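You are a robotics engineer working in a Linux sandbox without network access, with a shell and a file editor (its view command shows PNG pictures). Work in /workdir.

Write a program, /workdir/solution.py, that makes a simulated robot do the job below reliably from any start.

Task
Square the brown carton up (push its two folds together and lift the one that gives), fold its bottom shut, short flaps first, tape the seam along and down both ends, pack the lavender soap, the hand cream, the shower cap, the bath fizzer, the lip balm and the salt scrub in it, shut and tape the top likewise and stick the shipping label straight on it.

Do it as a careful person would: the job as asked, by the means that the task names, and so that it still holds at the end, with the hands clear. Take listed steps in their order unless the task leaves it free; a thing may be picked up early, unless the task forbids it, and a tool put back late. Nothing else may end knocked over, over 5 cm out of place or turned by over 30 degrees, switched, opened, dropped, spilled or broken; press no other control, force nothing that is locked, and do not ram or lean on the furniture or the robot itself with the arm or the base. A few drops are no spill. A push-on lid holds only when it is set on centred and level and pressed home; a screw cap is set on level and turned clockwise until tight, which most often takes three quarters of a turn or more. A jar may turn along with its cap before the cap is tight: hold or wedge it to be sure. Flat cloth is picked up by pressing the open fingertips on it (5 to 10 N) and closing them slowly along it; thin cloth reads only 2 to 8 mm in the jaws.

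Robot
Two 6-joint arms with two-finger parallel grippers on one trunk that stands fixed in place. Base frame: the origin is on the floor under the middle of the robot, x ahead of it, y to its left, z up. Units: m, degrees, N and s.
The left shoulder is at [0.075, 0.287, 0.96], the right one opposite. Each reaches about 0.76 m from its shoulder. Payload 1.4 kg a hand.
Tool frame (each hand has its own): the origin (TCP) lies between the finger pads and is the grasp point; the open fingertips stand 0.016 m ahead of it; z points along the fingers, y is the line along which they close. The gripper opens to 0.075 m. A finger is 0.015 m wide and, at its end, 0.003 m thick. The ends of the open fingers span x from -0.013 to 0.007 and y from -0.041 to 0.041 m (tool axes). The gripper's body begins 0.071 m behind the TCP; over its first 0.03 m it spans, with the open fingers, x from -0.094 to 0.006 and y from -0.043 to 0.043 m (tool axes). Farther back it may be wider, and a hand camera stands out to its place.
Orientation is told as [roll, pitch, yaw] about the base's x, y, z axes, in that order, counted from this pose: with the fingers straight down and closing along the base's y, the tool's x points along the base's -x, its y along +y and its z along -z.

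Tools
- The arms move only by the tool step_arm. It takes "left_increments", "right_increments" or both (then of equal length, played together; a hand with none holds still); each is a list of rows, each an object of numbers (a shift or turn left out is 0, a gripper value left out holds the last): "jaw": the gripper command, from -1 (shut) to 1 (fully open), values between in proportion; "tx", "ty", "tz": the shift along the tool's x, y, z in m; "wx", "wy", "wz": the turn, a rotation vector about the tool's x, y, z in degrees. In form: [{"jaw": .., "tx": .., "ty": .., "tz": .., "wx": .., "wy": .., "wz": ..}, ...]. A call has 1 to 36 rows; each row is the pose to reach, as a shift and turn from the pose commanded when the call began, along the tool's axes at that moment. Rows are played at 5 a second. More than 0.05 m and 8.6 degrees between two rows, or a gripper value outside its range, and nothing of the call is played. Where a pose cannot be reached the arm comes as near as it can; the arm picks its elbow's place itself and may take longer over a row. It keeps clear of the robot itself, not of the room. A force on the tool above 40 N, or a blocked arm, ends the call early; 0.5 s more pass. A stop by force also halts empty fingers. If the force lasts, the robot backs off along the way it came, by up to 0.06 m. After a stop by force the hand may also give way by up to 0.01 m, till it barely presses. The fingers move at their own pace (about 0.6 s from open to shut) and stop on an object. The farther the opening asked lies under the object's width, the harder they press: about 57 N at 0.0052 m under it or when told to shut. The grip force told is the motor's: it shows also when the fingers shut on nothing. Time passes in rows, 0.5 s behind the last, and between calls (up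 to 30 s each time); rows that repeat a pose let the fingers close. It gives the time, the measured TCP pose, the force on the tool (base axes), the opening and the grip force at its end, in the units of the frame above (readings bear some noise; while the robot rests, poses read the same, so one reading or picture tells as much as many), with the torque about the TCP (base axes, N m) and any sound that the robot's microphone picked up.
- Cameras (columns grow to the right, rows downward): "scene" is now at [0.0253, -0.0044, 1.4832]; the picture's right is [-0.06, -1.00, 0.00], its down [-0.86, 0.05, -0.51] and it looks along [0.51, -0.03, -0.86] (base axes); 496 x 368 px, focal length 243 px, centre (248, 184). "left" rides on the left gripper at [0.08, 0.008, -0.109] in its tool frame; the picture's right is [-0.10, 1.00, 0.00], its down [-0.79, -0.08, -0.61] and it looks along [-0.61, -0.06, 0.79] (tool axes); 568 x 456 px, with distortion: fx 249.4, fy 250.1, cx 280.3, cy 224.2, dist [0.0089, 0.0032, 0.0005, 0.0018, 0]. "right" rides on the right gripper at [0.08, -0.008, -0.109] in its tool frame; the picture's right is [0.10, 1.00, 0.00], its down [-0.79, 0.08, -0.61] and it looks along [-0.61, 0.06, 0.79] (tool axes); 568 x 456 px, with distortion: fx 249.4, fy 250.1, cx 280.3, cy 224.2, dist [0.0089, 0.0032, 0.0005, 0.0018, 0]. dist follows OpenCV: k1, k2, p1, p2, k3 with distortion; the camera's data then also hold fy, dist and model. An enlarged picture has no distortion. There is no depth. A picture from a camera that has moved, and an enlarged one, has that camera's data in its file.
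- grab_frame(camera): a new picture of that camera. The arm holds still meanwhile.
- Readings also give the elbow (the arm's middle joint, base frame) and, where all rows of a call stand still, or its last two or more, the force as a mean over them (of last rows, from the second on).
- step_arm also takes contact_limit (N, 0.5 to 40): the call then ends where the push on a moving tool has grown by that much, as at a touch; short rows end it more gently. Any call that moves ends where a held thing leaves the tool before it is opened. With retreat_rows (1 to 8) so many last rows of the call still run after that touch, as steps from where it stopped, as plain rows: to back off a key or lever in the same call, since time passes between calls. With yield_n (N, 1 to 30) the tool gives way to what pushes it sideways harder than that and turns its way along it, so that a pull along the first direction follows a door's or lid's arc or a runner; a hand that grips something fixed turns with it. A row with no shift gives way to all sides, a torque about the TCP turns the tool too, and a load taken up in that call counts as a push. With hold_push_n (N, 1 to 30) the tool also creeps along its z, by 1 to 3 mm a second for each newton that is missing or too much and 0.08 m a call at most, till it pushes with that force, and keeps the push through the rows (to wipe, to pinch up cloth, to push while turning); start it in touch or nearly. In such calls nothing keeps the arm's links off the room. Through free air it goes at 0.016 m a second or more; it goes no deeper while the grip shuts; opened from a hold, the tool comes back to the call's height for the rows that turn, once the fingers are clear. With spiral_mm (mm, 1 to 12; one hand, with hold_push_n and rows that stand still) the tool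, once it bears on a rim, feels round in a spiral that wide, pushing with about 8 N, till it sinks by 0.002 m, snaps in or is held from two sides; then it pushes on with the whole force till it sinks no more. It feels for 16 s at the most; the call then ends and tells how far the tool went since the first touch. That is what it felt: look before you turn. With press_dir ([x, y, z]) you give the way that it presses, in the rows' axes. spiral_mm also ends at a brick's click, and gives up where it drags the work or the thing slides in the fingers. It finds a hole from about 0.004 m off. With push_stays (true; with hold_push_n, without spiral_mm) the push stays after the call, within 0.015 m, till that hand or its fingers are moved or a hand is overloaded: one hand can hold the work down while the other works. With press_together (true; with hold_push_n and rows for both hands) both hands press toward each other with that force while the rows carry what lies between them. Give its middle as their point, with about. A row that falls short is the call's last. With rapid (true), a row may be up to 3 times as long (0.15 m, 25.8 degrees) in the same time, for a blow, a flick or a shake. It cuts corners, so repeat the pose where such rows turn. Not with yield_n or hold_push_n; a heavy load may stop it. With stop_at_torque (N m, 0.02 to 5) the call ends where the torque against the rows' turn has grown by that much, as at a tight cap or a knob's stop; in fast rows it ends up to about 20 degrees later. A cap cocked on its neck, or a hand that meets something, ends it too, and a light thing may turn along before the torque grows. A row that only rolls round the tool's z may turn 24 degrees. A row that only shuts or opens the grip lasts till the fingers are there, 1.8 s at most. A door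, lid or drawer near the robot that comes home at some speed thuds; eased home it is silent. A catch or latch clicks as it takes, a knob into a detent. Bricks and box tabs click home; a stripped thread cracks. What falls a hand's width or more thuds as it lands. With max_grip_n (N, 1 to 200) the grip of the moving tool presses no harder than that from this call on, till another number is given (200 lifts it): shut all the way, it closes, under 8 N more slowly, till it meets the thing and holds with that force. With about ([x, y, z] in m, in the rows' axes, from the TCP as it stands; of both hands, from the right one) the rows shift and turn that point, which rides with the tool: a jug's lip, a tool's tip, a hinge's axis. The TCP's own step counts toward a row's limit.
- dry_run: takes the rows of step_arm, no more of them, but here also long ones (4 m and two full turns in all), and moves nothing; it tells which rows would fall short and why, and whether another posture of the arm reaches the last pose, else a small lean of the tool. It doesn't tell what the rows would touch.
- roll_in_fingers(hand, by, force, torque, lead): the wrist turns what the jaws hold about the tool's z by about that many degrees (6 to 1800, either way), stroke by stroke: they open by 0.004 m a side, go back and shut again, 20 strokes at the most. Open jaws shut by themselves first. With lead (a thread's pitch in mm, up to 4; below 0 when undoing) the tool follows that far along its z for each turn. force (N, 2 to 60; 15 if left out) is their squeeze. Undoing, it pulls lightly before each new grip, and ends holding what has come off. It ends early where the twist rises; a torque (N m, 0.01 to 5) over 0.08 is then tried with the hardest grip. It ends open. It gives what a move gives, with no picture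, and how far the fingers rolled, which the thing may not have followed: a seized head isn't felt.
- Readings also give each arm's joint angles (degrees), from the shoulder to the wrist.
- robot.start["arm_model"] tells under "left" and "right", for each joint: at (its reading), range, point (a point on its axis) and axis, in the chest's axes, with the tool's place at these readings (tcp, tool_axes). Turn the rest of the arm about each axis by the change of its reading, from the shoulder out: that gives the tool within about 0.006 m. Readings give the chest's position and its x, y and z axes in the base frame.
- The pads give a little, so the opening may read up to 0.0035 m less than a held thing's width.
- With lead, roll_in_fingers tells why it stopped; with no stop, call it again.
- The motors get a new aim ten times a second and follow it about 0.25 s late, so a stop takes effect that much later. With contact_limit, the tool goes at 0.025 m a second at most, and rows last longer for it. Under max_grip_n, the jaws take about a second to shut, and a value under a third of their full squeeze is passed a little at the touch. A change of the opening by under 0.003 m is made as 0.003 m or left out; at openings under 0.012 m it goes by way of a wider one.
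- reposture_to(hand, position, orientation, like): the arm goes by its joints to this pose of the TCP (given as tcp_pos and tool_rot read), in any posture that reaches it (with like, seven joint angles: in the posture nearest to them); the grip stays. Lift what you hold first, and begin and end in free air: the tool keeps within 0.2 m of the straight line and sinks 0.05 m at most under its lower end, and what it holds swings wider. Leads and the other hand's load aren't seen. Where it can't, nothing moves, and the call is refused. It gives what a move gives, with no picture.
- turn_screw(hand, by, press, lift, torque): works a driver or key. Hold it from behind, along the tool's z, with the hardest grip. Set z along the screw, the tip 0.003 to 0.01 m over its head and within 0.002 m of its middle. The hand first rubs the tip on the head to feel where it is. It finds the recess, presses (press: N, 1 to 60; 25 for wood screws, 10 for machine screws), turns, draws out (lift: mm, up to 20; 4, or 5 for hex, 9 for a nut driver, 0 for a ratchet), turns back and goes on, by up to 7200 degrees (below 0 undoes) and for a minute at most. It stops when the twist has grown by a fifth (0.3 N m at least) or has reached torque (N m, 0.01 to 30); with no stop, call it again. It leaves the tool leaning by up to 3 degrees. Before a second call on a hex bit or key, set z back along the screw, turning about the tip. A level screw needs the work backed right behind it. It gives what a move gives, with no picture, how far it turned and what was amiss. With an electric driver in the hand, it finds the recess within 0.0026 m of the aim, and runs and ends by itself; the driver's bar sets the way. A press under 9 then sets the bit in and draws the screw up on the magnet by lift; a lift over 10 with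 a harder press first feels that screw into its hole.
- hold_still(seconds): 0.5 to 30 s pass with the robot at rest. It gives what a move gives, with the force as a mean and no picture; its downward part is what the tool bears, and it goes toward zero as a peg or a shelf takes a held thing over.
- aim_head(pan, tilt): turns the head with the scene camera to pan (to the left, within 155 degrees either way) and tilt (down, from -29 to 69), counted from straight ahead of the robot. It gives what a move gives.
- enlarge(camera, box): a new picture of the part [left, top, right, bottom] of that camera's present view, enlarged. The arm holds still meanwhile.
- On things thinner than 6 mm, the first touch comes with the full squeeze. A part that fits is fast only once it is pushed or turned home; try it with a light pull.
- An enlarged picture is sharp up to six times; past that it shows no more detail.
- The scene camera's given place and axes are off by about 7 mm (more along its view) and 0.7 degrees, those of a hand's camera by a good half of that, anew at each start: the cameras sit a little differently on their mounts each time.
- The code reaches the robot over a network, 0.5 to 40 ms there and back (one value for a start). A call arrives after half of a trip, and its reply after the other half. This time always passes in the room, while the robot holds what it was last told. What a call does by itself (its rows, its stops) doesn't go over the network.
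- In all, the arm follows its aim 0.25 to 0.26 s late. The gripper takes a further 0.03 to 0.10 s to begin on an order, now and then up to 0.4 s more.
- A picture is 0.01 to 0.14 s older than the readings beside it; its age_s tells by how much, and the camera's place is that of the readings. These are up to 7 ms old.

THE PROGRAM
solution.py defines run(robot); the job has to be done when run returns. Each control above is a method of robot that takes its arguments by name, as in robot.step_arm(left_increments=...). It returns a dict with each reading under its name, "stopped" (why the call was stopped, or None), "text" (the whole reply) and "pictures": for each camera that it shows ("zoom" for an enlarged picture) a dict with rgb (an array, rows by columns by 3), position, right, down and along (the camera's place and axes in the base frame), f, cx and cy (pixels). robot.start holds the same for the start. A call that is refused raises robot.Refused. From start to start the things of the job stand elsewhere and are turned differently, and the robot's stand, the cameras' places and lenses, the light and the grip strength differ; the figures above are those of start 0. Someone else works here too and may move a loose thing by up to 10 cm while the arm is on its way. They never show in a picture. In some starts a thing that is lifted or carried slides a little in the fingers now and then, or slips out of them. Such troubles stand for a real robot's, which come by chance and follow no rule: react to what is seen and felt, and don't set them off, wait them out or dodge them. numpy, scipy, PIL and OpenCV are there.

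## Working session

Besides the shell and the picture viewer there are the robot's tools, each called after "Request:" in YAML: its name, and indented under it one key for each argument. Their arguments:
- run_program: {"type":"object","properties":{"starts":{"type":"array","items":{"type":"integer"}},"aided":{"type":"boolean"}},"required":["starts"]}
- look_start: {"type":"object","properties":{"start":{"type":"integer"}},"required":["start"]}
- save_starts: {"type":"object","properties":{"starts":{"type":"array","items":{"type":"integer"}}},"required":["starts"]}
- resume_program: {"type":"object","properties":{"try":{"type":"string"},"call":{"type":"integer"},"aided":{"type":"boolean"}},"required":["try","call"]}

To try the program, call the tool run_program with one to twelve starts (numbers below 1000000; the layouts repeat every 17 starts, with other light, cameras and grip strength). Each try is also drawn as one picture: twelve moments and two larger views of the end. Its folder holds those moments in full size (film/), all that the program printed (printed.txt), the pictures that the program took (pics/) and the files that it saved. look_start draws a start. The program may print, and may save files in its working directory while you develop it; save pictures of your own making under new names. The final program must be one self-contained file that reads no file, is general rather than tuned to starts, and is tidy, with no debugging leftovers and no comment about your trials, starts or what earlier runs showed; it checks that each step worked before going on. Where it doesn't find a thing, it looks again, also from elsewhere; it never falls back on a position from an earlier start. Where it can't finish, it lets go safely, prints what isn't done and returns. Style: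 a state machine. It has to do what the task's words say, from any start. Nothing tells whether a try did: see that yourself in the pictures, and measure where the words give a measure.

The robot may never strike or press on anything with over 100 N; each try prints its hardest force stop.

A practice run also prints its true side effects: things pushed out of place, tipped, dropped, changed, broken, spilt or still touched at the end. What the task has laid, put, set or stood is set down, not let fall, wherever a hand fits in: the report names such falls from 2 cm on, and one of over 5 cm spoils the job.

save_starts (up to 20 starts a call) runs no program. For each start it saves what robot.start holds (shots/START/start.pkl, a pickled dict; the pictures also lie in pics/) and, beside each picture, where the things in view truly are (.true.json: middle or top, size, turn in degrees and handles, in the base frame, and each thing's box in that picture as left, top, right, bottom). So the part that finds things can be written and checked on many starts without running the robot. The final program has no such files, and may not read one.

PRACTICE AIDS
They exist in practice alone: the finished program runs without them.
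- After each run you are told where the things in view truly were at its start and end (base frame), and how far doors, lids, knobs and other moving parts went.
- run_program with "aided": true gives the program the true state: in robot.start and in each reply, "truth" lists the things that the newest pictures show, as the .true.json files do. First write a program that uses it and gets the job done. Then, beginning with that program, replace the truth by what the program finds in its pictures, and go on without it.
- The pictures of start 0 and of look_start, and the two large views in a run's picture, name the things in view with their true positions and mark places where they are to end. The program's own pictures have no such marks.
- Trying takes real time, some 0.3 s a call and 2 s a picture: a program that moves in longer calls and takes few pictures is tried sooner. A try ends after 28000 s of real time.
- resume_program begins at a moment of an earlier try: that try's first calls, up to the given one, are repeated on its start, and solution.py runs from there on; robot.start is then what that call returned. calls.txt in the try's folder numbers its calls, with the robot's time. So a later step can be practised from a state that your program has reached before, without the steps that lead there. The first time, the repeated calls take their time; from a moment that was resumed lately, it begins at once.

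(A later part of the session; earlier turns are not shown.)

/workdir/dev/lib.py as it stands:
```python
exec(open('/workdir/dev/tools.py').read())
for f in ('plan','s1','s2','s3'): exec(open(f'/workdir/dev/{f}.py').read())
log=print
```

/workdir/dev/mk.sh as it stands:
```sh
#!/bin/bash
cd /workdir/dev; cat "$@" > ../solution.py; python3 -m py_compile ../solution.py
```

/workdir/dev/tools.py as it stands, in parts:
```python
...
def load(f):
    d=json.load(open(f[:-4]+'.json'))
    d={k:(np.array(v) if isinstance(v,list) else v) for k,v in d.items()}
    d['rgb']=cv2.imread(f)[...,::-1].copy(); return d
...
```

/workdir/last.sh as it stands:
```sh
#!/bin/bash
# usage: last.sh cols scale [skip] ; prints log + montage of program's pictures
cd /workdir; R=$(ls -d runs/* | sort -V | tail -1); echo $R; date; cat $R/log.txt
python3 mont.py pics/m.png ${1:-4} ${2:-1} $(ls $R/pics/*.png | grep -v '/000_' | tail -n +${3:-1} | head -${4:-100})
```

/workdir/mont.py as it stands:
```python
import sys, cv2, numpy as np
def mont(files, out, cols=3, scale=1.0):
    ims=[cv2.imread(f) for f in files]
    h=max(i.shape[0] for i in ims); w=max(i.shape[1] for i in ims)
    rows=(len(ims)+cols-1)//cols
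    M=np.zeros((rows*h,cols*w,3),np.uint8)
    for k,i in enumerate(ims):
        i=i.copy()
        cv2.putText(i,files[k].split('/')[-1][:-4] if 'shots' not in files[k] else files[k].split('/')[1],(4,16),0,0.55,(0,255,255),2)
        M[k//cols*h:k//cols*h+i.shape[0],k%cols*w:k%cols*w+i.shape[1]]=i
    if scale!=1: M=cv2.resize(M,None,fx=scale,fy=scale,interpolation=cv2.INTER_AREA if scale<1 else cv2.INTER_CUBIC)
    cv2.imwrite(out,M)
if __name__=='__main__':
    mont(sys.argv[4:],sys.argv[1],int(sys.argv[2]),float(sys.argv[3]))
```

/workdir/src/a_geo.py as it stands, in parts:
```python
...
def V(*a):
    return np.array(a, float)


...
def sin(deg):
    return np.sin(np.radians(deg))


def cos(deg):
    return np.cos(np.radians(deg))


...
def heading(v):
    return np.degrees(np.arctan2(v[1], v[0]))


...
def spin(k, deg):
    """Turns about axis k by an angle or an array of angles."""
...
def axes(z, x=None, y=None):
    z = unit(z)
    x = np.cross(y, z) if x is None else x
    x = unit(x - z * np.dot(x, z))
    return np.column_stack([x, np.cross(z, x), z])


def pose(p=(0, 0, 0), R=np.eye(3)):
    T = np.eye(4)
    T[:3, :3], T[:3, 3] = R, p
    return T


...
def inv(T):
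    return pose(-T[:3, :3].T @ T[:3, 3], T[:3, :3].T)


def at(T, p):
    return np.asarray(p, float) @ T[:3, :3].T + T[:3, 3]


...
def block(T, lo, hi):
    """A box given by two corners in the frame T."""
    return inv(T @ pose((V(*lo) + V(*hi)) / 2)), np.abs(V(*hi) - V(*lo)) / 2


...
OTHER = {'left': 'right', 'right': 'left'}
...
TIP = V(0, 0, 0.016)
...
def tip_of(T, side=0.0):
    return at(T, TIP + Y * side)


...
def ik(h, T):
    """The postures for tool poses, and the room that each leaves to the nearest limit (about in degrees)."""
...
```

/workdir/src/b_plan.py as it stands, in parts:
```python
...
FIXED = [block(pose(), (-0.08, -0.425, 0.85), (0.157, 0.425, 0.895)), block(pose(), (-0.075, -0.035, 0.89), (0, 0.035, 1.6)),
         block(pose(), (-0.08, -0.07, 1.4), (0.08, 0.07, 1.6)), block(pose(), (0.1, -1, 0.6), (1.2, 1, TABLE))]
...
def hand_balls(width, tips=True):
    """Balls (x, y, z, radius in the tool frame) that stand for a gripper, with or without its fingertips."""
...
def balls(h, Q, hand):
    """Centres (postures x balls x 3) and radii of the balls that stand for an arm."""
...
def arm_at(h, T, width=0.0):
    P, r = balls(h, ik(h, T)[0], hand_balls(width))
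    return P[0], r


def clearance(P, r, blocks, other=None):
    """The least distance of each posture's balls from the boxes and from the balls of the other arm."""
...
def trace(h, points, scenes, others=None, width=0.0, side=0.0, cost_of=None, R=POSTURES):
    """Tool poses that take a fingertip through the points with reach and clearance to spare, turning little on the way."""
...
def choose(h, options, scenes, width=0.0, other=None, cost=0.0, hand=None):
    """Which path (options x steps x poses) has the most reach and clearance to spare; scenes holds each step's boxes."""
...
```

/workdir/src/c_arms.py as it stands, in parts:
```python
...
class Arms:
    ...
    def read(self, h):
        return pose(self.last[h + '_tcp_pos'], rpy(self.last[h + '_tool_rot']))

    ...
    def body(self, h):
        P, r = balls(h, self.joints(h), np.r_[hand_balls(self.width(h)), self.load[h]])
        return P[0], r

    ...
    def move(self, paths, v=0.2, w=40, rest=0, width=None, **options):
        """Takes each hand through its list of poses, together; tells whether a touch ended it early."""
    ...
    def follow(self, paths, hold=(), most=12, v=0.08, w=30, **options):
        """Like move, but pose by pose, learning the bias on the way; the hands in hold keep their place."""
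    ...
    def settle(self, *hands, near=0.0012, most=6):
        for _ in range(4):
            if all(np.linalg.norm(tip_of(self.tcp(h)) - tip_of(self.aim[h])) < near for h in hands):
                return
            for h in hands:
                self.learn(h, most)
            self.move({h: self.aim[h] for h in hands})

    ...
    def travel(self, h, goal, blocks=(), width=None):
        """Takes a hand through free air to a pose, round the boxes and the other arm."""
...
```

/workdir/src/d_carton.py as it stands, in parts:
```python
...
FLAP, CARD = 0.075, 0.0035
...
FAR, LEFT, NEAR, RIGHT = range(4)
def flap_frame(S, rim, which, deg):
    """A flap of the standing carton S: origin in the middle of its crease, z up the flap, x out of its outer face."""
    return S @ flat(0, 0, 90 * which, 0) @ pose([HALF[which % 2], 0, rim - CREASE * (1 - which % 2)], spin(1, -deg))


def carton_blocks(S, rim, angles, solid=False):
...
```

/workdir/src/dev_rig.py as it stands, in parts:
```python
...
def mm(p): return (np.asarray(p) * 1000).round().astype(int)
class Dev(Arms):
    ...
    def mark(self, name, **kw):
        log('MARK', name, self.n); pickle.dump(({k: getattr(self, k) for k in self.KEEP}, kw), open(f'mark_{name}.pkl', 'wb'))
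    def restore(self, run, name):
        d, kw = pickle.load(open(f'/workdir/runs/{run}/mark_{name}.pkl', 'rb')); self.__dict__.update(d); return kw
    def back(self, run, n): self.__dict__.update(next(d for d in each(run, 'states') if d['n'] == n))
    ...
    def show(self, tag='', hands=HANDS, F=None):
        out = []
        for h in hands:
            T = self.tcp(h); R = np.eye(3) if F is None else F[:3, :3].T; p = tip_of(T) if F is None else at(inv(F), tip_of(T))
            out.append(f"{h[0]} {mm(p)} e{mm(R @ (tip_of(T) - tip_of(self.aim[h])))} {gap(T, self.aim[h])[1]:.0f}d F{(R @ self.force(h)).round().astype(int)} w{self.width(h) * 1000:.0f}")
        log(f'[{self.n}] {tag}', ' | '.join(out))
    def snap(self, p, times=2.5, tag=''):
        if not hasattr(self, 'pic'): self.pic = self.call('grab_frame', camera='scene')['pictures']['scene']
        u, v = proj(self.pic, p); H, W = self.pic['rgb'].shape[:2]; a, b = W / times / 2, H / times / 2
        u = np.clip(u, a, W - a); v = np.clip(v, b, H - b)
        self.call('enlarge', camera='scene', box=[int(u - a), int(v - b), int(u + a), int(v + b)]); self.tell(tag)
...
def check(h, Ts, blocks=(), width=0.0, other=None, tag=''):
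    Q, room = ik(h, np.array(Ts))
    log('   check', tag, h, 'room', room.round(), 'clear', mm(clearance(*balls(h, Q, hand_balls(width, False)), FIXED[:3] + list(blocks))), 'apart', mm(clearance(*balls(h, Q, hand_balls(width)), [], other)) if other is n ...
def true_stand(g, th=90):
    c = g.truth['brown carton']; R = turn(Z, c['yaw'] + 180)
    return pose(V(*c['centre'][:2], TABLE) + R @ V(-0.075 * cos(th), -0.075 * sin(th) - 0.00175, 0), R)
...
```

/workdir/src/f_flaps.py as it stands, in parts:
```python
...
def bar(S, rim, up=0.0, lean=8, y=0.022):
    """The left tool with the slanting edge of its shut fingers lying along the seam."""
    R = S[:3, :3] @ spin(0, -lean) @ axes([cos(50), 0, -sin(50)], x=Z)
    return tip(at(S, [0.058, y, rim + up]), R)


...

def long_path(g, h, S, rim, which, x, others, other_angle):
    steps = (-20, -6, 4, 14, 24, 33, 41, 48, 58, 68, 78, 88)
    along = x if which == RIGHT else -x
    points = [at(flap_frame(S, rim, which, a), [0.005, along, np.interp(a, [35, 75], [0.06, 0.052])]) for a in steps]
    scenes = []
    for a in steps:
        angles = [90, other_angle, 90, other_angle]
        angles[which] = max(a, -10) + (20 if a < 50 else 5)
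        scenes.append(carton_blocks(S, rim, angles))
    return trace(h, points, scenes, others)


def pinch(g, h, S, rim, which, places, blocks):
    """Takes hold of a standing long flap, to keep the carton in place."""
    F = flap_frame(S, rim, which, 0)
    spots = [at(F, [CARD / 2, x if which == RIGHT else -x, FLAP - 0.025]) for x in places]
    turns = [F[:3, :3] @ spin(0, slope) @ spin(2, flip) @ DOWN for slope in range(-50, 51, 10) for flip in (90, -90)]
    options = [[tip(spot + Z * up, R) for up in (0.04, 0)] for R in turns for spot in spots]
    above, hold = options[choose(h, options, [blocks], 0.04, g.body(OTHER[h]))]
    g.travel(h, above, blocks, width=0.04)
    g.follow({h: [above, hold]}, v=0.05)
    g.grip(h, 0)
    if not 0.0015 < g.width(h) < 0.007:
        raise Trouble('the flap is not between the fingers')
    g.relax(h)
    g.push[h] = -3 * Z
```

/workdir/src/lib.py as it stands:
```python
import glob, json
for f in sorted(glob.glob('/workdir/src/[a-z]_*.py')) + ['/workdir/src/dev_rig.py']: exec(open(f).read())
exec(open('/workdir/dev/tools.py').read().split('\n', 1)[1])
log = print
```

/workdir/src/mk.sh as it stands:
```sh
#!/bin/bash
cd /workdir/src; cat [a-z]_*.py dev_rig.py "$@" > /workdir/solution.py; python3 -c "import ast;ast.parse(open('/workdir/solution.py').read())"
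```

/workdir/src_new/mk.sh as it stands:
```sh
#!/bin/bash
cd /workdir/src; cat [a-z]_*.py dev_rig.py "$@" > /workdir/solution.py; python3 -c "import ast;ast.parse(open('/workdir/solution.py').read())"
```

```bash
cd /workdir/src
python3 - <<'E'
s=open('f_flaps.py').read()
a=s.index("def long_path"); b=s.index("def pinch")
s=s[:a]+'''NOTCH = V(-0.025, 0, -0.013)   # where the slanting edge of the shut fingers is hollow


def long_path(S, rim, which, x, start, azimuth):
    """Tool poses that bear down on a long flap's edge and swing it shut, then slip back onto its face."""
    along, F = x if which == RIGHT else -x, flap_frame(S, rim, which, 0)

    def tool(deg, slope, reach, point, lift=0.0):
        R = F[:3, :3] @ spin(2, azimuth) @ axes([-cos(slope), 0, -sin(slope)], x=Z)
        return pose(at(flap_frame(S, rim, which, deg), [CARD, along, reach]) + Z * lift - R @ point, R)

    corner = TIP - 0.007 * X
    return ([tool(start, 36, FLAP, NOTCH, up) for up in (0.035, 0.008)] + [tool(a, 36, FLAP, NOTCH) for a in (start, 8, 16, 24, 33, 42, 52)]
            + [tool(a, slope, reach, corner) for a, slope, reach in ((62, 48, 0.066), (72, 58, 0.056), (82, 64, 0.052), (90, 68, 0.052))])


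def plan_long(g, h, S, rim, which, start, places, other):
    options = [long_path(S, rim, which, x, start, az) for x in places for az in range(-40, 41, 10)]
    return options[choose(h, [P[:9] for P in options], [carton_blocks(S, rim, [None] * 4)], other=other)]


def bear_down(g, h, P, hold):
    """The force is steep all the way, so that the light carton neither slides nor tips."""
    g.follow({h: P[1]}, hold=hold, v=0.06)
    g.settle(h)
    for T, force in zip(P[2:9], (12, 18, 18, 15, 11, 8, 6)):
        g.push[h] = -force * Z
        g.move({h: T}, v=0.05)
        g.show(force, F=S_[0]); g.snap(tip_of(T))  # dev


'''+s[b:]
open('f_flaps.py','w').write(s)
E
cat > x1.py <<'E'
S_=[0]
def trial(g):
    S=g.restore('043_start11','two')['S']; rim=0.176; C=at(S,Z*rim); S_[0]=S
    blocks=carton_blocks(S,rim,(65,0,65,-10),True)
    P=plan_long(g,'right',S,rim,RIGHT,-10,(0.04,0.06,0.08),arm_at('left',bar(S,rim)))
    check('right',P)
    g.travel('right',P[0],blocks,width=0)
    g.travel('left',bar(S,rim,0.05,10,0.015),blocks,width=0)
    g.follow({'left':[bar(S,rim,0.03,8,0.018),bar(S,rim,0.01),bar(S,rim,-0.008)]},v=0.05); g.show('bar',F=S); g.snap(C)
    bear_down(g,'right',P,['left'])
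    out=[bar(S,rim,0.01,10),bar(S,rim,0.04,15,0.025),bar(S,rim,0.08,25,0.04),bar(S,rim,0.12,35,0.06)]
    g.move({'left':out},v=0.08); g.snap(C)
    g.push['right']=-4*Z
    for T in P[9:]:
        g.move({'right':T},v=0.05); g.show('face',F=S); g.snap(C)
    g.push['right']=-Z*12; g.follow({'right':[P[-1]]*2}); g.show('L1',F=S); g.snap(C); g.mark('L1',S=S)
E
cat > /tmp/o.py <<'E'
exec(open('/workdir/src/lib.py').read())
S=pickle.load(open('/workdir/runs/043_start11/mark_two.pkl','rb'))[1]['S']; rim=.176
for h,w,xs,O in (('right',RIGHT,(0.04,0.06,0.08),arm_at('left',bar(S,rim))),('left',LEFT,(-0.06,-0.03,0),None)):
  for x in xs:
    for az in range(-40,41,20):
        P=long_path(S,rim,w,x,0,az); Q,room=ik(h,np.array(P))
        print(h,x,az,room.round().astype(int), mm(clearance(*balls(h,Q,hand_balls(0)),FIXED,O)).tolist()[:9])
E
python3 /tmp/o.py; ./mk.sh x1.py
```

```text
right 0.04 -40 [-12 -12 -12 -13 -15 -17 -18 -20 -21 -13 -11 -11 -11] [48, 46, 46, 39, 33, 28, 25, 23, 17]
right 0.04 -20 [11 14 15 17 16 14 12 10  8 15 14 13 12] [68, 61, 60, 54, 48, 42, 34, 26, 18]
right 0.04 0 [-30 -28 -27 -26 -24 -23 -21 -19 -12 -17 -14  -8  -4] [29, 24, 26, 21, 19, 21, 18, 14, 9]
right 0.04 20 [-44 -42 -41 -40 -40 -39 -37 -36 -34 -28 -23 -20 -17] [-2, 15, 13, 5, -1, -4, -7, -11, -7]
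right 0.04 40 [-52 -50 -49 -49 -48 -47 -46 -45 -44 -38 -32 -27 -24] [-15, 3, 9, 6, 4, 3, 3, -3, -8]
right 0.06 -40 [-12 -12 -12 -14 -16 -17 -19 -20 -21 -13 -11 -11 -11] [61, 61, 61, 55, 50, 46, 43, 31, 18]
right 0.06 -20 [ 5  9 10 11 13 14 12 10  8 14 12 11 10] [79, 78, 76, 71, 63, 56, 48, 41, 33]
right 0.06 0 [-29 -26 -26 -24 -23 -22 -20 -18 -16 -16 -13 -12 -11] [24, 23, 25, 22, 22, 20, 15, 12, 9]
right 0.06 20 [-43 -41 -40 -40 -39 -38 -37 -35 -34 -28 -24 -21 -18] [2, 10, 7, 1, -4, -6, -11, -10, -10]
right 0.06 40 [-51 -49 -48 -48 -47 -47 -46 -45 -44 -45 -38 -33 -30] [-12, 6, 11, 9, 6, 5, 1, -7, -11]
right 0.08 -40 [-13 -13 -13 -15 -16 -18 -19 -20 -22 -13 -11 -11 -12] [76, 77, 77, 72, 67, 58, 47, 36, 23]
right 0.08 -20 [-5  3  4  6  7  9 11  9  7 10  6  5  3] [62, 79, 81, 83, 77, 70, 63, 56, 47]
right 0.08 0 [-28 -25 -24 -23 -22 -21 -19 -17 -15 -15 -13 -12 -11] [20, 23, 26, 24, 22, 18, 14, 9, 9]
right 0.08 20 [-43 -41 -40 -39 -38 -37 -36 -35 -33 -34 -30 -27 -25] [6, 6, 2, -2, -5, -7, -12, -9, -12]
right 0.08 40 [-57 -55 -54 -53 -53 -52 -51 -50 -49 -51 -44 -40 -36] [-9, 8, 14, 11, 9, 4, -3, -10, -11]
left -0.06 -40 [-2 -2 -2 -3 -5 -6 -7 -8 -9  0 -1 -2 -3] [147, 139, 134, 138, 142, 145, 146, 146, 145]
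left -0.06 -20 [-31 -31 -31 -32 -33 -33 -34 -35 -35 -28 -27 -27 -27] [138, 117, 111, 115, 118, 120, 122, 123, 123]
left -0.06 0 [-53 -53 -53 -53 -54 -54 -54 -55 -55 -53 -52 -52 -52] [126, 103, 96, 99, 102, 103, 104, 103, 102]
left -0.06 20 [-52 -52 -52 -51 -51 -51 -51 -51 -51 -48 -47 -47 -47] [117, 95, 89, 91, 93, 94, 93, 92, 90]
left -0.06 40 [-29 -29 -29 -30 -30 -30 -30 -30 -31 -22 -22 -22 -22] [113, 90, 84, 88, 91, 92, 91, 90, 88]
left -0.03 -40 [ 6  6  6  4  2  1 -1 -2 -3  5  4  3  2] [147, 147, 147, 147, 146, 146, 145, 144, 143]
left -0.03 -20 [-25 -25 -25 -26 -27 -28 -29 -30 -31 -22 -21 -22 -22] [143, 135, 130, 134, 138, 141, 143, 144, 145]
left -0.03 0 [-48 -48 -48 -49 -49 -50 -50 -51 -51 -48 -47 -47 -47] [136, 118, 112, 116, 119, 121, 123, 124, 124]
left -0.03 20 [-56 -56 -56 -56 -56 -56 -55 -55 -55 -53 -52 -52 -52] [131, 109, 102, 106, 109, 110, 111, 112, 111]
left -0.03 40 [-36 -36 -36 -36 -36 -36 -36 -36 -36 -28 -27 -27 -28] [127, 107, 100, 104, 106, 108, 109, 109, 108]
left 0 -40 [13 13 13 11  9  7  5  4  3 10  9  8  7] [146, 146, 146, 145, 145, 144, 143, 142, 141]
left 0 -20 [-19 -19 -19 -21 -22 -23 -24 -25 -26 -17 -16 -17 -17] [145, 146, 146, 147, 147, 147, 147, 147, 146]
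left 0 0 [-43 -43 -43 -44 -45 -46 -46 -47 -48 -43 -42 -42 -42] [139, 136, 130, 135, 139, 141, 144, 145, 146]
left 0 20 [-61 -61 -61 -60 -60 -60 -59 -59 -59 -58 -58 -58 -58] [137, 125, 119, 124, 127, 130, 131, 133, 133]
left 0 40 [-41 -41 -41 -41 -41 -41 -40 -40 -40 -34 -33 -33 -33] [140, 123, 117, 121, 124, 127, 129, 130, 130]
```

```bash
cd /workdir/src; python3 - <<'E'
s=open('f_flaps.py').read()
a=s.index("NOTCH ="); b=s.index("def bear_down")
s=s[:a]+'''NOTCH = V(-0.03, 0, -0.016)   # on the slanting edge of the shut fingers
SWING = (8, 16, 24, 33, 42, 52)


def edge_path(S, rim, which, x, start, azimuth, lean):
    """Tool poses that come down on a long flap's edge with the fingers' slanting edge and swing it half shut."""
    R = flap_frame(S, rim, which, 10)[:3, :3] @ spin(2, azimuth) @ spin(0, lean) @ axes([-cos(48), 0, -sin(48)], x=Z)
    edge = [at(flap_frame(S, rim, which, a), [CARD / 2, x if which == RIGHT else -x, FLAP + 0.001]) for a in (start,) + SWING]
    return [pose(p - R @ NOTCH, R) for p in [edge[0] + 0.035 * Z, edge[0] + 0.008 * Z] + edge]


def plan_long(g, h, S, rim, which, start, places, other, blocks):
    keys = [(x, az, lean) for x in places for az in range(-60, 61, 10) for lean in range(-30, 31, 10)]
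    options = [edge_path(S, rim, which, x, start, az, lean) for x, az, lean in keys]
    P = options[choose(h, options, [blocks], other=other, cost=V(*[(az / 120) ** 2 + (lean / 60) ** 2 for _, az, lean in keys]))]
    along = at(inv(flap_frame(S, rim, which, 0)), tip_of(P[-1]))[1].clip(-0.085, 0.085)
    steps = ((60, 0.068), (70, 0.058), (80, 0.053), (90, 0.052))
    points = [at(flap_frame(S, rim, which, a), [0.007, along, r]) for a, r in steps]
    scenes = [blocks + [block(flap_frame(S, rim, which, a), (0, -0.11, 0), (0.004, 0.11, FLAP))] for a, _ in steps]
    return P, points, scenes


'''+s[b:]
open('f_flaps.py','w').write(s)
E
cat > /tmp/o.py <<'E'
exec(open('/workdir/src/lib.py').read())
S=pickle.load(open('/workdir/runs/043_start11/mark_two.pkl','rb'))[1]['S']; print(S[:3,3],heading(S[:3,0]))
for rim in (.176,.1045):
 print('bar',ik('left',bar(S,rim))[1])
 for h,w,xs,O in (('right',RIGHT,(0.04,0.07),arm_at('left',bar(S,rim))),('left',LEFT,(-0.04,0.04),None)):
  for x in xs:
    print(rim,h,x)
    for lean in range(-30,31,15):
      row=[]
      for az in range(-60,61,15):
        P=edge_path(S,rim,w,x,0,az,lean); Q,room=ik(h,np.array(P))
        row.append(f"{room.min():4.0f}/{clearance(*balls(h,Q,hand_balls(0)),FIXED,O).min()*1000:<4.0f}")
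      print(f'{lean:4d}',*row)
E
python3 /tmp/o.py
```

```text
[0.3889 0.0194 0.74  ] 34.00000000000001
bar 23.570945840190845
0.176 right 0.04
 -30  -47/6     -28/19    -24/14    -34/-8    -42/-19   -48/-21   -52/-23   -54/-33   -56/-45 
 -15  -42/-6    -25/16     -6/14    -24/9     -33/-12   -39/-13   -44/-18   -48/-29   -51/-40 
   0  -36/-27   -20/-2     -4/5      -7/4     -23/2     -31/-12   -37/-17   -42/-26   -47/-27 
  15  -29/-46   -15/-27     1/-1     14/7      -7/4     -22/-6    -31/-10   -38/-13   -43/-14 
  30  -20/-56    -7/-54     6/-26    21/-5     14/-5    -13/-4    -25/-9    -34/-12   -42/-13 
0.176 right 0.07
 -30  -47/12    -28/31    -22/20    -33/-5    -42/-16   -51/-22   -58/-19   -62/-35   -64/-48 
 -15  -42/3     -25/20    -12/37    -22/8     -32/-18   -43/-16   -51/-18   -57/-25   -60/-35 
   0  -36/-7    -20/11     -4/20    -11/17    -21/-5    -32/-10   -42/-14   -50/-22   -56/-23 
  15  -28/-23   -14/-5      1/-8      6/-6    -10/-1    -21/-6    -33/-11   -44/-16   -52/-16 
  30  -19/-36    -7/-31     6/-6     21/0       6/10    -11/18    -24/-7    -37/-16   -48/-20 
0.176 left -0.04
 -30   25/143     7/145    -8/143   -22/133   -37/122   -54/114   -51/109   -28/107    -5/108 
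 -15   20/138     4/143   -13/146   -29/140   -44/129   -60/122   -47/117   -27/114    -6/113 
   0    3/127     2/138   -17/143   -34/146   -50/136   -60/127   -43/120   -25/116    -6/115 
  15  -12/111     2/128   -19/138   -38/144   -56/138   -55/129   -38/122   -22/119    -4/114 
  30  -27/89    -12/114   -19/131   -41/141   -61/140   -49/131   -32/123   -17/116    -1/112 
0.176 left 0.04
 -30   26/136    19/143     3/145   -12/145   -26/144   -40/145   -57/144   -47/138   -23/126 
 -15    8/126    16/137    -1/142   -18/145   -33/146   -48/146   -62/145   -44/142   -24/135 
   0  -10/109     6/126    -4/137   -22/142   -39/145   -54/146   -57/146   -41/144   -23/141 
  15  -28/81    -11/110    -6/127   -25/137   -44/143   -61/145   -52/146   -36/146   -20/144 
  30  -54/59    -27/87     -9/113   -27/130   -48/140   -62/145   -46/146   -30/145   -15/145 
bar 23.570945840190845
0.1045 right 0.04
 -30  -47/6     -28/19    -11/14    -28/-1    -36/-13   -42/-28   -46/-24   -48/-30   -50/-44 
 -15  -42/-6    -25/16     -6/14    -17/9     -26/-6    -33/-13   -38/-14   -42/-22   -44/-45 
   0  -36/-27   -20/-2     -4/5      12/4     -16/2     -24/-9    -31/-15   -36/-17   -40/-27 
  15  -29/-46   -15/-27     1/-1     17/7      11/4     -15/-6    -24/-9    -32/-10   -37/-14 
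  30  -20/-56    -7/-54     6/-26    21/-5     25/-5      9/-4    -18/-7    -28/-10   -36/-11 
0.1045 right 0.07
 -30  -47/12    -28/31    -16/34    -27/-1    -35/-12   -44/-29   -52/-21   -56/-28   -59/-42 
 -15  -42/3     -25/20     -7/37    -16/22    -25/-6    -35/-18   -43/-15   -50/-20   -54/-42 
   0  -36/-7    -20/11     -4/20      3/17    -14/10    -24/-9    -34/-12   -43/-16   -49/-26 
  15  -28/-23   -14/-5      1/-8     17/-6      2/-1    -14/8     -25/-8    -36/-12   -44/-12 
  30  -19/-36    -7/-31     6/-6     21/0      16/10     -1/18    -16/-3    -29/-8    -40/-8  
0.1045 left -0.04
 -30   25/128     7/118    -8/109   -22/91    -37/76    -54/66    -51/61    -28/61     -5/66  
 -15   23/132     4/133   -13/113   -29/95    -44/81    -60/71    -47/65    -27/65     -6/70  
   0   19/122     2/133   -17/119   -34/102   -50/87    -60/77    -43/72    -25/71     -6/75  
  15    3/106     2/122   -19/127   -38/110   -56/95    -55/85    -38/79    -22/76     -4/71  
  30  -12/85      2/107   -19/124   -41/114   -61/100   -49/88    -32/81    -17/76     -1/66  
0.1045 left 0.04
 -30   37/130    19/138     3/139   -12/138   -26/138   -40/129   -57/124   -47/125   -23/119 
 -15   23/120    16/131    -1/138   -18/138   -33/138   -48/132   -62/127   -44/127   -24/129 
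   0    6/105    15/121    -4/132   -22/138   -39/138   -54/137   -57/131   -41/131   -23/136 
  15  -11/84      5/106    -6/122   -25/132   -44/138   -61/138   -52/137   -36/136   -20/132 
  30  -37/45    -11/85     -6/108   -27/124   -48/135   -62/138   -46/139   -30/139   -15/129 
```

```bash
cd /workdir/src; sed -i 's/R = flap_frame(S, rim, which, 10)\[:3, :3\] @ spin(2, azimuth)/R = flap_frame(S, rim, which, -10)[:3, :3] @ spin(2, azimuth)/' f_flaps.py; sed -i 's/for rim in (.176,.1045):/for rim,S in ((.176,S),(.176,flat(.38,.02,15))):/' /tmp/o.py; python3 /tmp/o.py
```

```text
[0.3889 0.0194 0.74  ] 34.00000000000001
bar 23.570945840190845
0.176 right 0.04
 -30  -55/14    -28/26    -33/21    -45/-7    -52/-11   -55/-20   -56/-18   -57/-26   -56/-38 
 -15  -50/11    -29/23     -8/20    -31/15    -41/-11   -47/-13   -50/-18   -52/-19   -52/-23 
   0  -45/-12   -28/14     -7/20     -8/15    -29/8     -38/-11   -44/-15   -48/-17   -50/-16 
  15  -39/-37   -24/-10    -8/11     12/13     -7/10    -29/4     -39/-11   -46/-13   -50/-13 
  30  -32/-63   -19/-35    -6/-4     10/3      18/7     -17/4     -34/-10   -45/-9    -51/-11 
0.176 right 0.07
 -30  -56/21    -29/41    -31/26    -43/-6    -50/-12   -54/-16   -58/-17   -62/-27   -64/-39 
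 -15  -50/13    -30/30    -15/43    -29/18    -39/-12   -46/-15   -51/-14   -57/-15   -60/-25 
   0  -45/3     -28/21     -8/33    -14/37    -27/10    -37/-12   -43/-13   -51/-12   -56/-14 
  15  -39/-18   -24/3      -8/20      9/28    -12/32    -27/2     -37/-11   -45/-8    -52/-11 
  30  -32/-40   -19/-19    -6/-4     10/12      9/28    -14/26    -32/-10   -43/-12   -50/-11 
0.176 left -0.04
 -30   21/145     3/141   -11/128   -24/112   -38/101   -54/95    -51/94    -28/98     -3/105 
 -15   22/144     2/145   -16/132   -31/117   -46/106   -61/101   -47/101   -27/104    -6/107 
   0   24/138     2/144   -19/139   -36/124   -52/114   -58/108   -42/107   -25/106    -6/106 
  15    6/128     4/138   -19/144   -40/132   -58/121   -52/113   -37/108   -21/106    -4/101 
  30  -11/112     5/127   -17/139   -43/135   -62/123   -45/115   -30/109   -15/101    -1/95  
0.176 left 0.04
 -30   33/141    13/145    -3/144   -17/141   -29/140   -43/141   -59/144   -47/144   -23/138 
 -15   29/135    14/142    -5/145   -22/144   -37/142   -51/141   -60/142   -43/145   -24/143 
   0    9/125    16/136    -6/142   -26/145   -43/144   -58/142   -54/142   -39/143   -22/145 
  15  -10/109     7/125    -4/136   -27/143   -48/146   -62/144   -48/142   -33/141   -18/143 
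  30  -28/82    -13/107     1/125   -26/137   -52/143   -58/145   -40/142   -25/140   -12/140 
bar -1.1931954259859907
0.176 right 0.04
 -30  -54/17    -60/26    -34/21    -14/14    -42/5     -49/-9    -53/-9    -55/1     -55/-19 
 -15  -61/10    -54/23    -34/20    -10/15    -17/8     -38/-7    -45/-11   -49/-11   -51/-13 
   0  -62/-11   -48/13    -32/20    -12/15     11/8     -15/2     -36/-10   -42/-9    -46/-3  
  15  -56/-34   -42/-7    -28/9     -12/13      8/10     15/4     -16/-6    -36/-6    -44/-9  
  30  -48/-54   -35/-31   -22/-9     -9/-3      6/-7     26/-7     13/-4    -30/-10   -42/-7  
0.176 right 0.07
 -30  -54/21    -59/41    -33/43    -28/37    -41/0     -49/-10   -53/-11   -54/-0    -55/-23 
 -15  -62/13    -53/30    -33/43     -9/38    -27/31    -37/-4    -44/-3    -48/-6    -50/-15 
   0  -62/-0    -47/21    -31/33    -11/37      7/31    -25/25    -35/-10   -42/-0    -46/-3  
  15  -54/-27   -41/3     -27/20    -11/28      9/32      8/26    -24/18    -35/-1    -43/-2  
  30  -47/-52   -33/-21   -21/1      -8/12      7/13     25/13      5/18    -29/6     -41/1   
0.176 left -0.04
 -30   30/141    27/146     7/143    -9/138   -22/123   -36/109   -51/100   -59/96    -37/98  
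 -15   12/136    30/143     7/146   -12/143   -28/127   -43/113   -58/104   -54/101   -36/103 
   0   -3/126    12/137    10/143   -13/146   -32/132   -49/118   -62/110   -49/107   -32/109 
  15  -17/112    -5/125    10/136   -11/143   -34/139   -54/125   -60/117   -43/113   -28/112 
  30  -32/92    -21/109    -8/124    -6/137   -34/144   -60/133   -54/122   -36/115   -21/109 
0.176 left 0.04
 -30   14/127    30/138    15/143    -2/145   -16/145   -29/143   -42/143   -57/145   -54/144 
 -15   -3/116    18/130    18/139    -3/144   -20/146   -35/145   -49/144   -62/144   -49/146 
   0  -20/98     -2/117    17/131    -2/140   -23/144   -41/146   -56/145   -59/144   -43/145 
  15  -46/62    -22/97     -4/117     1/131   -23/140   -45/144   -62/146   -52/145   -37/144 
  30  -53/57    -51/59    -26/95     -6/117   -21/133   -49/141   -61/145   -44/146   -28/144 
```

```bash
cd /workdir/src; python3 - <<'E'
s=open('f_flaps.py').read()
a=s.index("def plan_long"); b=s.index("def pinch")
s=s[:a]+'''def plan_edge(h, S, rim, which, start, places, other):
    keys = [(x, az, lean) for x in places for az in range(-60, 61, 5) for lean in range(-30, 31, 10)]
    options = [edge_path(S, rim, which, x, start, az, lean) for x, az, lean in keys]
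    cost = V(*[(az / 150) ** 2 + (lean / 80) ** 2 for _, az, lean in keys])
    return options[choose(h, options, [carton_blocks(S, rim, [None] * 4)], other=other, cost=cost)]


def bear_down(g, h, P):
    """The force is steep all the way, so that the light carton neither slides nor tips."""
    g.follow({h: P[1]}, v=0.06)
    g.settle(h)
    for T, force in zip(P[2:], (12, 18, 18, 15, 11, 8, 6)):
        g.push[h] = -force * Z
        g.move({h: T}, v=0.05)
        g.show(force, F=S_[0]); g.snap(tip_of(T))  # dev


def press_flat(g, h, S, rim, which, x):
    """The fingertips slip back from a half shut flap's edge onto its face and press it home."""
    steps, now = ((62, 0.066), (72, 0.057), (82, 0.053), (90, 0.052)), g.aim[h][:3, :3]
    frames = [flap_frame(S, rim, which, a) for a, _ in steps]
    first = at(inv(frames[0]), tip_of(g.aim[h]))[1].clip(-0.09, 0.09)
    points = [at(F, [0.007, y, r]) for F, (_, r), y in zip(frames, steps, np.linspace(first, x if which == RIGHT else -x, 4))]
    scenes = [carton_blocks(S, rim, [None, 0, None, None]) * (which == RIGHT) + [block(F, (0, -0.11, 0), (0.004, 0.11, FLAP))] for F in frames]
    path = trace(h, points, scenes, [g.body(OTHER[h])], cost_of=lambda k, R: (k == 0) * (3 - (R * now).sum((1, 2))) * 2)
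    g.push[h] = -5 * Z
    for T in path:
        g.move({h: T}, v=0.05)
        g.show('face', F=S); g.snap(tip_of(T))  # dev


'''+s[b:]
open('f_flaps.py','w').write(s)
E
cat > x1.py <<'E'
S_=[0]
def trial(g):
    S=g.restore('043_start11','two')['S']; rim=0.176; C=at(S,Z*rim); S_[0]=S
    blocks=carton_blocks(S,rim,(65,0,65,-10),True)
    P=plan_edge('right',S,rim,RIGHT,-10,(0.05,0.065,0.08),arm_at('left',bar(S,rim)))
    g.travel('right',P[0],blocks,width=0)
    g.travel('left',bar(S,rim,0.05,10,0.015),blocks,width=0)
    g.follow({'left':[bar(S,rim,0.03,8,0.018),bar(S,rim,0.01),bar(S,rim,-0.008)]},v=0.05); g.show('bar',F=S); g.snap(C)
    bear_down(g,'right',P)
    out=[bar(S,rim,0.01,10),bar(S,rim,0.04,15,0.025),bar(S,rim,0.08,25,0.04),bar(S,rim,0.12,35,0.06)]
    g.move({'left':out},v=0.08); g.snap(C)
    press_flat(g,'right',S,rim,RIGHT,0.07)
    g.push['right']=-Z*10; g.follow({'right':[g.aim['right']]*2}); g.show('L1',F=S); g.snap(C); S=true_stand(g,90); g.mark('L1',S=S)
    P=plan_edge('left',S,rim,LEFT,0,(-0.06,-0.04,-0.02),g.body('right'))
    g.travel('left',P[0],carton_blocks(S,rim,(90,0,90,90),True),width=0)
    bear_down(g,'left',P)
    press_flat(g,'left',S,rim,LEFT,-0.04); g.mark('L2',S=S)
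E
./mk.sh x1.py
```

```text
(no output)
```

Request:
resume_program:
  try: "043_start11"
  call: 122
  aided: true

```text
start 11: the program ran to its end; ended at 204 s after 68 calls; force stops 0; side effects: pc carton left bottom is still touched; pc carton back bottom is still touched; pc carton front bottom is still touched; picture: runs/046_start11/film.png
truly, at the start (base frame, m): lavender soap middle [0.336, -0.424, 0.758], turned -1.0 degrees; brown carton inside top [0.382, 0.14, 0.818], turned -79.0 degrees; hand cream middle [0.356, -0.34, 0.759], turned -7.0 degrees; shower cap middle [0.342, -0.254, 0.757], turned -1.0 degrees; bath fizzer middle [0.457, -0.262, 0.762], turned -7.0 degrees; lip balm middle [0.459, -0.347, 0.754], turned -4.0 degrees; salt scrub middle [0.441, -0.428, 0.762], turned -4.0 degrees; shipping label middle [0.589, 0.221, 0.815], turned -99.0 degrees; brown carton front bottom flap middle [0.339, 0.132, 0.742], turned to 0.0 degrees (shut 90.0, open 0.0); brown carton back bottom flap middle [0.367, -0.015, 0.751], turned to 0.0 degrees (shut 90.0, open 0.0); brown carton left bottom flap middle [0.336, 0.167, 0.748], turned to 0.0 degrees (shut 90.0, open 0.0); brown carton right bottom flap middle [0.377, -0.049, 0.744], turned to -0.0 degrees (shut 90.0, open 0.0); gift tray middle [0.391, -0.342, 0.745], turned -4.0 degrees; brown carton back wall middle [0.454, 0.001, 0.751], turned to 178.0 degrees (shut 90.0, open 0.0); brown carton left wall middle [0.419, 0.183, 0.748], turned to 2.0 degrees (shut 90.0, open 0.0); brown carton right wall middle [0.461, -0.034, 0.744], turned to 2.0 degrees (shut 90.0, open 0.0)
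truly, at the end (base frame, m): brown carton middle [0.363, 0.016, 0.866], turned -148.0 degrees; lavender soap middle [0.336, -0.424, 0.758], turned -1.0 degrees; brown carton inside top [0.404, -0.049, 0.911], turned -148.0 degrees; hand cream middle [0.356, -0.34, 0.759], turned -7.0 degrees; shower cap middle [0.342, -0.254, 0.757], turned -1.0 degrees; bath fizzer middle [0.457, -0.262, 0.762], turned -7.0 degrees; lip balm middle [0.459, -0.347, 0.754], turned -4.0 degrees; shipping label middle [0.589, 0.221, 0.815], turned -99.0 degrees; brown carton front bottom flap middle [0.379, -0.009, 0.941], turned to 50.9 degrees (shut 90.0, open 0.0); brown carton back bottom flap middle [0.419, -0.085, 0.918], turned to 88.0 degrees (shut 90.0, open 0.0); brown carton right bottom flap middle [0.34, -0.091, 0.913], turned to 89.6 degrees (shut 90.0, open 0.0); brown carton back wall middle [0.44, -0.117, 0.866], turned to 92.6 degrees (shut 90.0, open 0.0); brown carton right wall middle [0.307, -0.11, 0.866], turned to 87.4 degrees (shut 90.0, open 0.0); brown carton front top flap middle [0.363, 0.016, 0.778], turned to 0.3 degrees (shut 90.0, open 0.0); brown carton right top flap middle [0.307, -0.11, 0.781], turned to -0.0 degrees (shut 90.0, open 0.0); label feeder middle [0.615, 0.217, 0.777], turned -99.0 degrees
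truly, parts that move: brown carton front bottom flap turns from 90 (shut) to 0 (open) degrees: 0 at the start, -1.2 to 50.9 on the way, 50.9 at the end; brown carton back bottom flap turns from 90 (shut) to 0 (open) degrees: 0 at the start, -11.5 to 88 on the way, 88 at the end; brown carton left bottom flap turns from 90 (shut) to 0 (open) degrees: 0 at the start, 0 to 136.2 on the way, 99.1 at the end; brown carton right bottom flap turns from 90 (shut) to 0 (open) degrees: -0 at the start, -0 to 119.4 on the way, 89.6 at the end; brown carton back wall turns from 90 (shut) to 0 (open) degrees: 178 at the start, 86 to 178 on the way, 92.6 at the end; brown carton left wall turns from 90 (shut) to 0 (open) degrees: 2 at the start, 2 to 94 on the way, 87.4 at the end; brown carton right wall turns from 90 (shut) to 0 (open) degrees: 2 at the start, 2 to 94 on the way, 87.4 at the end; brown carton back top flap turns from 90 (shut) to 0 (open) degrees: -0 at the start, -1.8 to 13.7 on the way, 3.4 at the end
```

```bash
cd /workdir; ./last.sh 5 0.6 2
```

```text
runs/046_start11
   choose right 418 room 10 clear 15 apart 27
[128] bar l [ 59  21 170] e[ 1 -1  2] 1d F[ 0 -2 -4] w0 | r [ 96 -51 290] e[ 3 -3  1] 1d F[ 1 -1 -1] w0
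       [346  83 866]y-146t90 bB=-10 bw=93 fB=-0 fT=0 lB=100 lT=1 lw=87 rB=104 rw=87
[136] 12 l [ 60  22 170] e[2 0 2] 1d F[ 1 -2 -4] w0 | r [ 92 -48 258] e[-1  0  4] 1d F[  0   2 -15] w0
       [345  84 866]y-146t90 bB=-12 bw=93 fB=-0 fT=1 lB=100 lT=1 lw=87 rB=104 rw=87
[138] 18 l [ 60  25 170] e[2 3 2] 1d F[ 0 -2 -3] w0 | r [ 90 -23 261] e[-2  1  6] 2d F[  3   2 -21] w0
       [344  86 866]y-146t90 bB=3 bw=93 fB=-0 fT=3 lB=100 lT=1 lw=87 rB=104 rw=87
[140] 18 l [ 60  22 171] e[2 0 3] 1d F[ 0 -1 -3] w0 | r [ 90  -8 258] e[-2  6  5] 2d F[ -1  -2 -19] w0
       [345  84 866]y-146t90 bB=20 bw=93 fB=-0 fT=1 lB=100 lT=1 lw=87 rB=104 rw=87
[142] 15 l [ 60  21 171] e[ 2 -1  3] 1d F[ 0 -1 -3] w0 | r [ 90   1 254] e[-2  5  4] 2d F[ -2  -1 -14] w0
       [346  83 866]y-146t90 bB=29 bw=93 fB=-0 fT=1 lB=99 lT=1 lw=87 rB=104 rw=87
[144] 11 l [ 60  21 171] e[ 2 -1  3] 1d F[ 0 -1 -4] w0 | r [ 91  11 246] e[-2  4  1] 2d F[ -2   0 -10] w0
       [346  83 866]y-146t90 bB=38 bw=93 fB=-0 fT=0 lB=99 lT=1 lw=87 rB=104 rw=87
[146] 8 l [ 60  21 171] e[ 2 -1  3] 1d F[ 1 -1 -3] w0 | r [ 91  18 240] e[-1  2  2] 1d F[ 2 -1 -6] w0
       [346  83 866]y-146t90 bB=44 bw=93 fB=-0 fT=0 lB=99 lT=1 lw=87 rB=104 rw=87
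[148] 6 l [ 60  21 171] e[ 2 -1  3] 1d F[ 0 -2 -3] w0 | r [ 91  26 233] e[-1  0  5] 1d F[ 0  2 -7] w0
       [346  83 866]y-146t90 bB=51 bw=93 fB=-0 fT=1 lB=100 lT=1 lw=87 rB=104 rw=87
       [345  85 866]y-147t90 bB=52 bw=92 fB=-1 fT=1 lB=85 lT=1 lw=88 rB=89 rw=88
   trace right 0.8 23/19 24/16 24/12 24/8
[152] face l [ 56  61 290] e[-2  1 -6] 1d F[0 1 0] w0 | r [ 92 -14 222] e[2 6 9] 2d F[-2  1 -7] w0
       [361  62 886]y-147t98 bB=54 bw=92 fB=-1 fT=0 lB=86 lT=1 lw=88 rB=89 rw=88
[154] face l [ 56  61 290] e[-2  1 -6] 1d F[0 1 0] w0 | r [ 93 -19 212] e[10  4 12] 4d F[-4  0 -6] w0
       [366  54 892]y-147t101 bB=65 bT=8 bw=93 fB=-1 fT=0 lB=87 lT=1 lw=87 rB=89
[156] face l [ 56  61 290] e[-2  1 -6] 1d F[0 0 0] w0 | r [ 83 -21 197] e[6 2 6] 2d F[-5  0 -4] w0
       [364  41 897]y-147t104 bB=79 bT=8 bw=93 fB=-1 fT=0 lB=88 lT=1 lw=87 rB=89
[158] face l [ 57  61 290] e[-1  1 -6] 1d F[0 0 0] w0 | r [ 78 -21 193] e[ 8  2 10] 3d F[-5  0 -6] w0
       [361  36 893]y-147t103 bB=81 bT=10 bw=93 fB=-1 fT=0 lB=89 lT=1 lw=87 rB=90
[161] L1 l [ 56  61 290] e[-2  1 -6] 1d F[0 1 0] w0 | r [ 72 -21 189] e[2 2 6] 1d F[-3 -3 -7] w0
       [357  30 888]y-146t101 bB=82 bT=14 bw=92 fB=-1 fT=0 lB=90 lT=-0 lw=88 rB=90
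MARK L1 162
   choose left 174 room 4 clear 20 apart 15
[169] 12 l [-43   0 258] e[ 1 -3  5] 3d F[  1  -1 -16] w0 | r [ 64 -28 177] e[-6 -5 -6] 3d F[-2 -1 -5] w0
       [363  18 866]y-149t90 bB=85 bw=93 fB=6 fT=-0 lB=89 lT=-0 lw=87 rB=90 rw=87
[171] 18 l [-43  -9 254] e[ 0 -1  2] 3d F[  1  -1 -21] w0 | r [ 64 -28 177] e[-6 -5 -6] 3d F[-1  0 -5] w0
       [363  18 866]y-149t90 bB=85 bw=93 fB=13 fT=-0 lB=89 lT=-0 lw=87 rB=90 rw=87
[173] 18 l [-44 -20 251] e[-1 -2  1] 3d F[  0   1 -19] w0 | r [ 64 -28 177] e[-6 -5 -6] 3d F[-1 -2 -5] w0
       [363  18 866]y-149t90 bB=85 bw=93 fB=22 fT=-0 lB=89 lT=-0 lw=87 rB=90 rw=87
[175] 15 l [-46 -31 248] e[-2 -3  1] 3d F[ -1   3 -15] w0 | r [ 63 -26 177] e[-7 -3 -6] 3d F[-1 -3 -5] w0
       [362  20 866]y-149t90 bB=85 bw=93 fB=34 fT=1 lB=89 lT=-0 lw=87 rB=90 rw=87
[177] 11 l [-46 -41 241] e[-3 -3 -1] 2d F[  0   3 -11] w0 | r [ 63 -26 177] e[-7 -3 -6] 3d F[-1 -3 -5] w0
       [361  21 866]y-149t90 bB=85 bw=93 fB=44 fT=2 lB=89 lT=-0 lw=87 rB=90 rw=87
[179] 8 l [-46 -50 235] e[-2 -2  1] 2d F[  3  -3 -12] w0 | r [ 62 -29 176] e[-8 -6 -7] 3d F[-1  2 -4] w0
       [363  17 866]y-149t90 bB=86 bT=6 bw=93 fB=48 fT=-2 lB=92 lT=-0 lw=87 rB=90 rw=87
[181] 6 l [-43 -59 236] e[ 0 -2 10] 3d F[  4  -9 -14] w0 | r [ 64 -34 174] e[ -6 -11  -9] 4d F[ 1  5 -5] w0
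       [368  10 866]y-148t90 bB=86 bw=93 fB=49 lB=94 lT=-0 lw=87 rB=90 rw=87
   trace left 0.7 36/19 37/18 38/16 38/14
[183] face l [-22   5 225] e[  1 -15  12] 4d F[-1  3 -9] w0 | r [ 83  22 175] e[-7 -5 -8] 3d F[-3 -1 -4] w0
       [362  19 866]y-148t90 bB=86 bw=93 fB=49 fT=2 lB=94 lT=-0 lw=87 rB=90 rw=87
[185] face l [-22   2 226] e[  6 -21  25] 7d F[  0   0 -16] w0 | r [ 83  21 175] e[-7 -6 -8] 4d F[-2  0 -4] w0
       [363  18 866]y-148t90 bB=86 bT=2 bw=93 fB=49 fT=1 lB=94 lT=-0 lw=87 rB=90 rw=87
[187] face l [-23   0 224] e[ 11 -23  34] 9d F[  0  -2 -18] w0 | r [ 83  21 174] e[-8 -6 -9] 4d F[-1  1 -3] w0
       [363  16 866]y-148t90 bB=87 bT=3 bw=93 fB=50 fT=0 lB=96 lT=-0 lw=87 rB=90 rw=87
[189] face l [-23   0 221] e[ 17 -23  38] 10d F[ -1  -2 -18] w0 | r [ 83  20 173] e[ -8  -7 -10] 4d F[-2  1 -2] w0
       [363  16 866]y-148t90 bB=88 bT=3 bw=93 fB=51 fT=0 lB=99 lT=-0 lw=87 rB=90 rw=87
MARK L2 190
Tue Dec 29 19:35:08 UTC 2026
```

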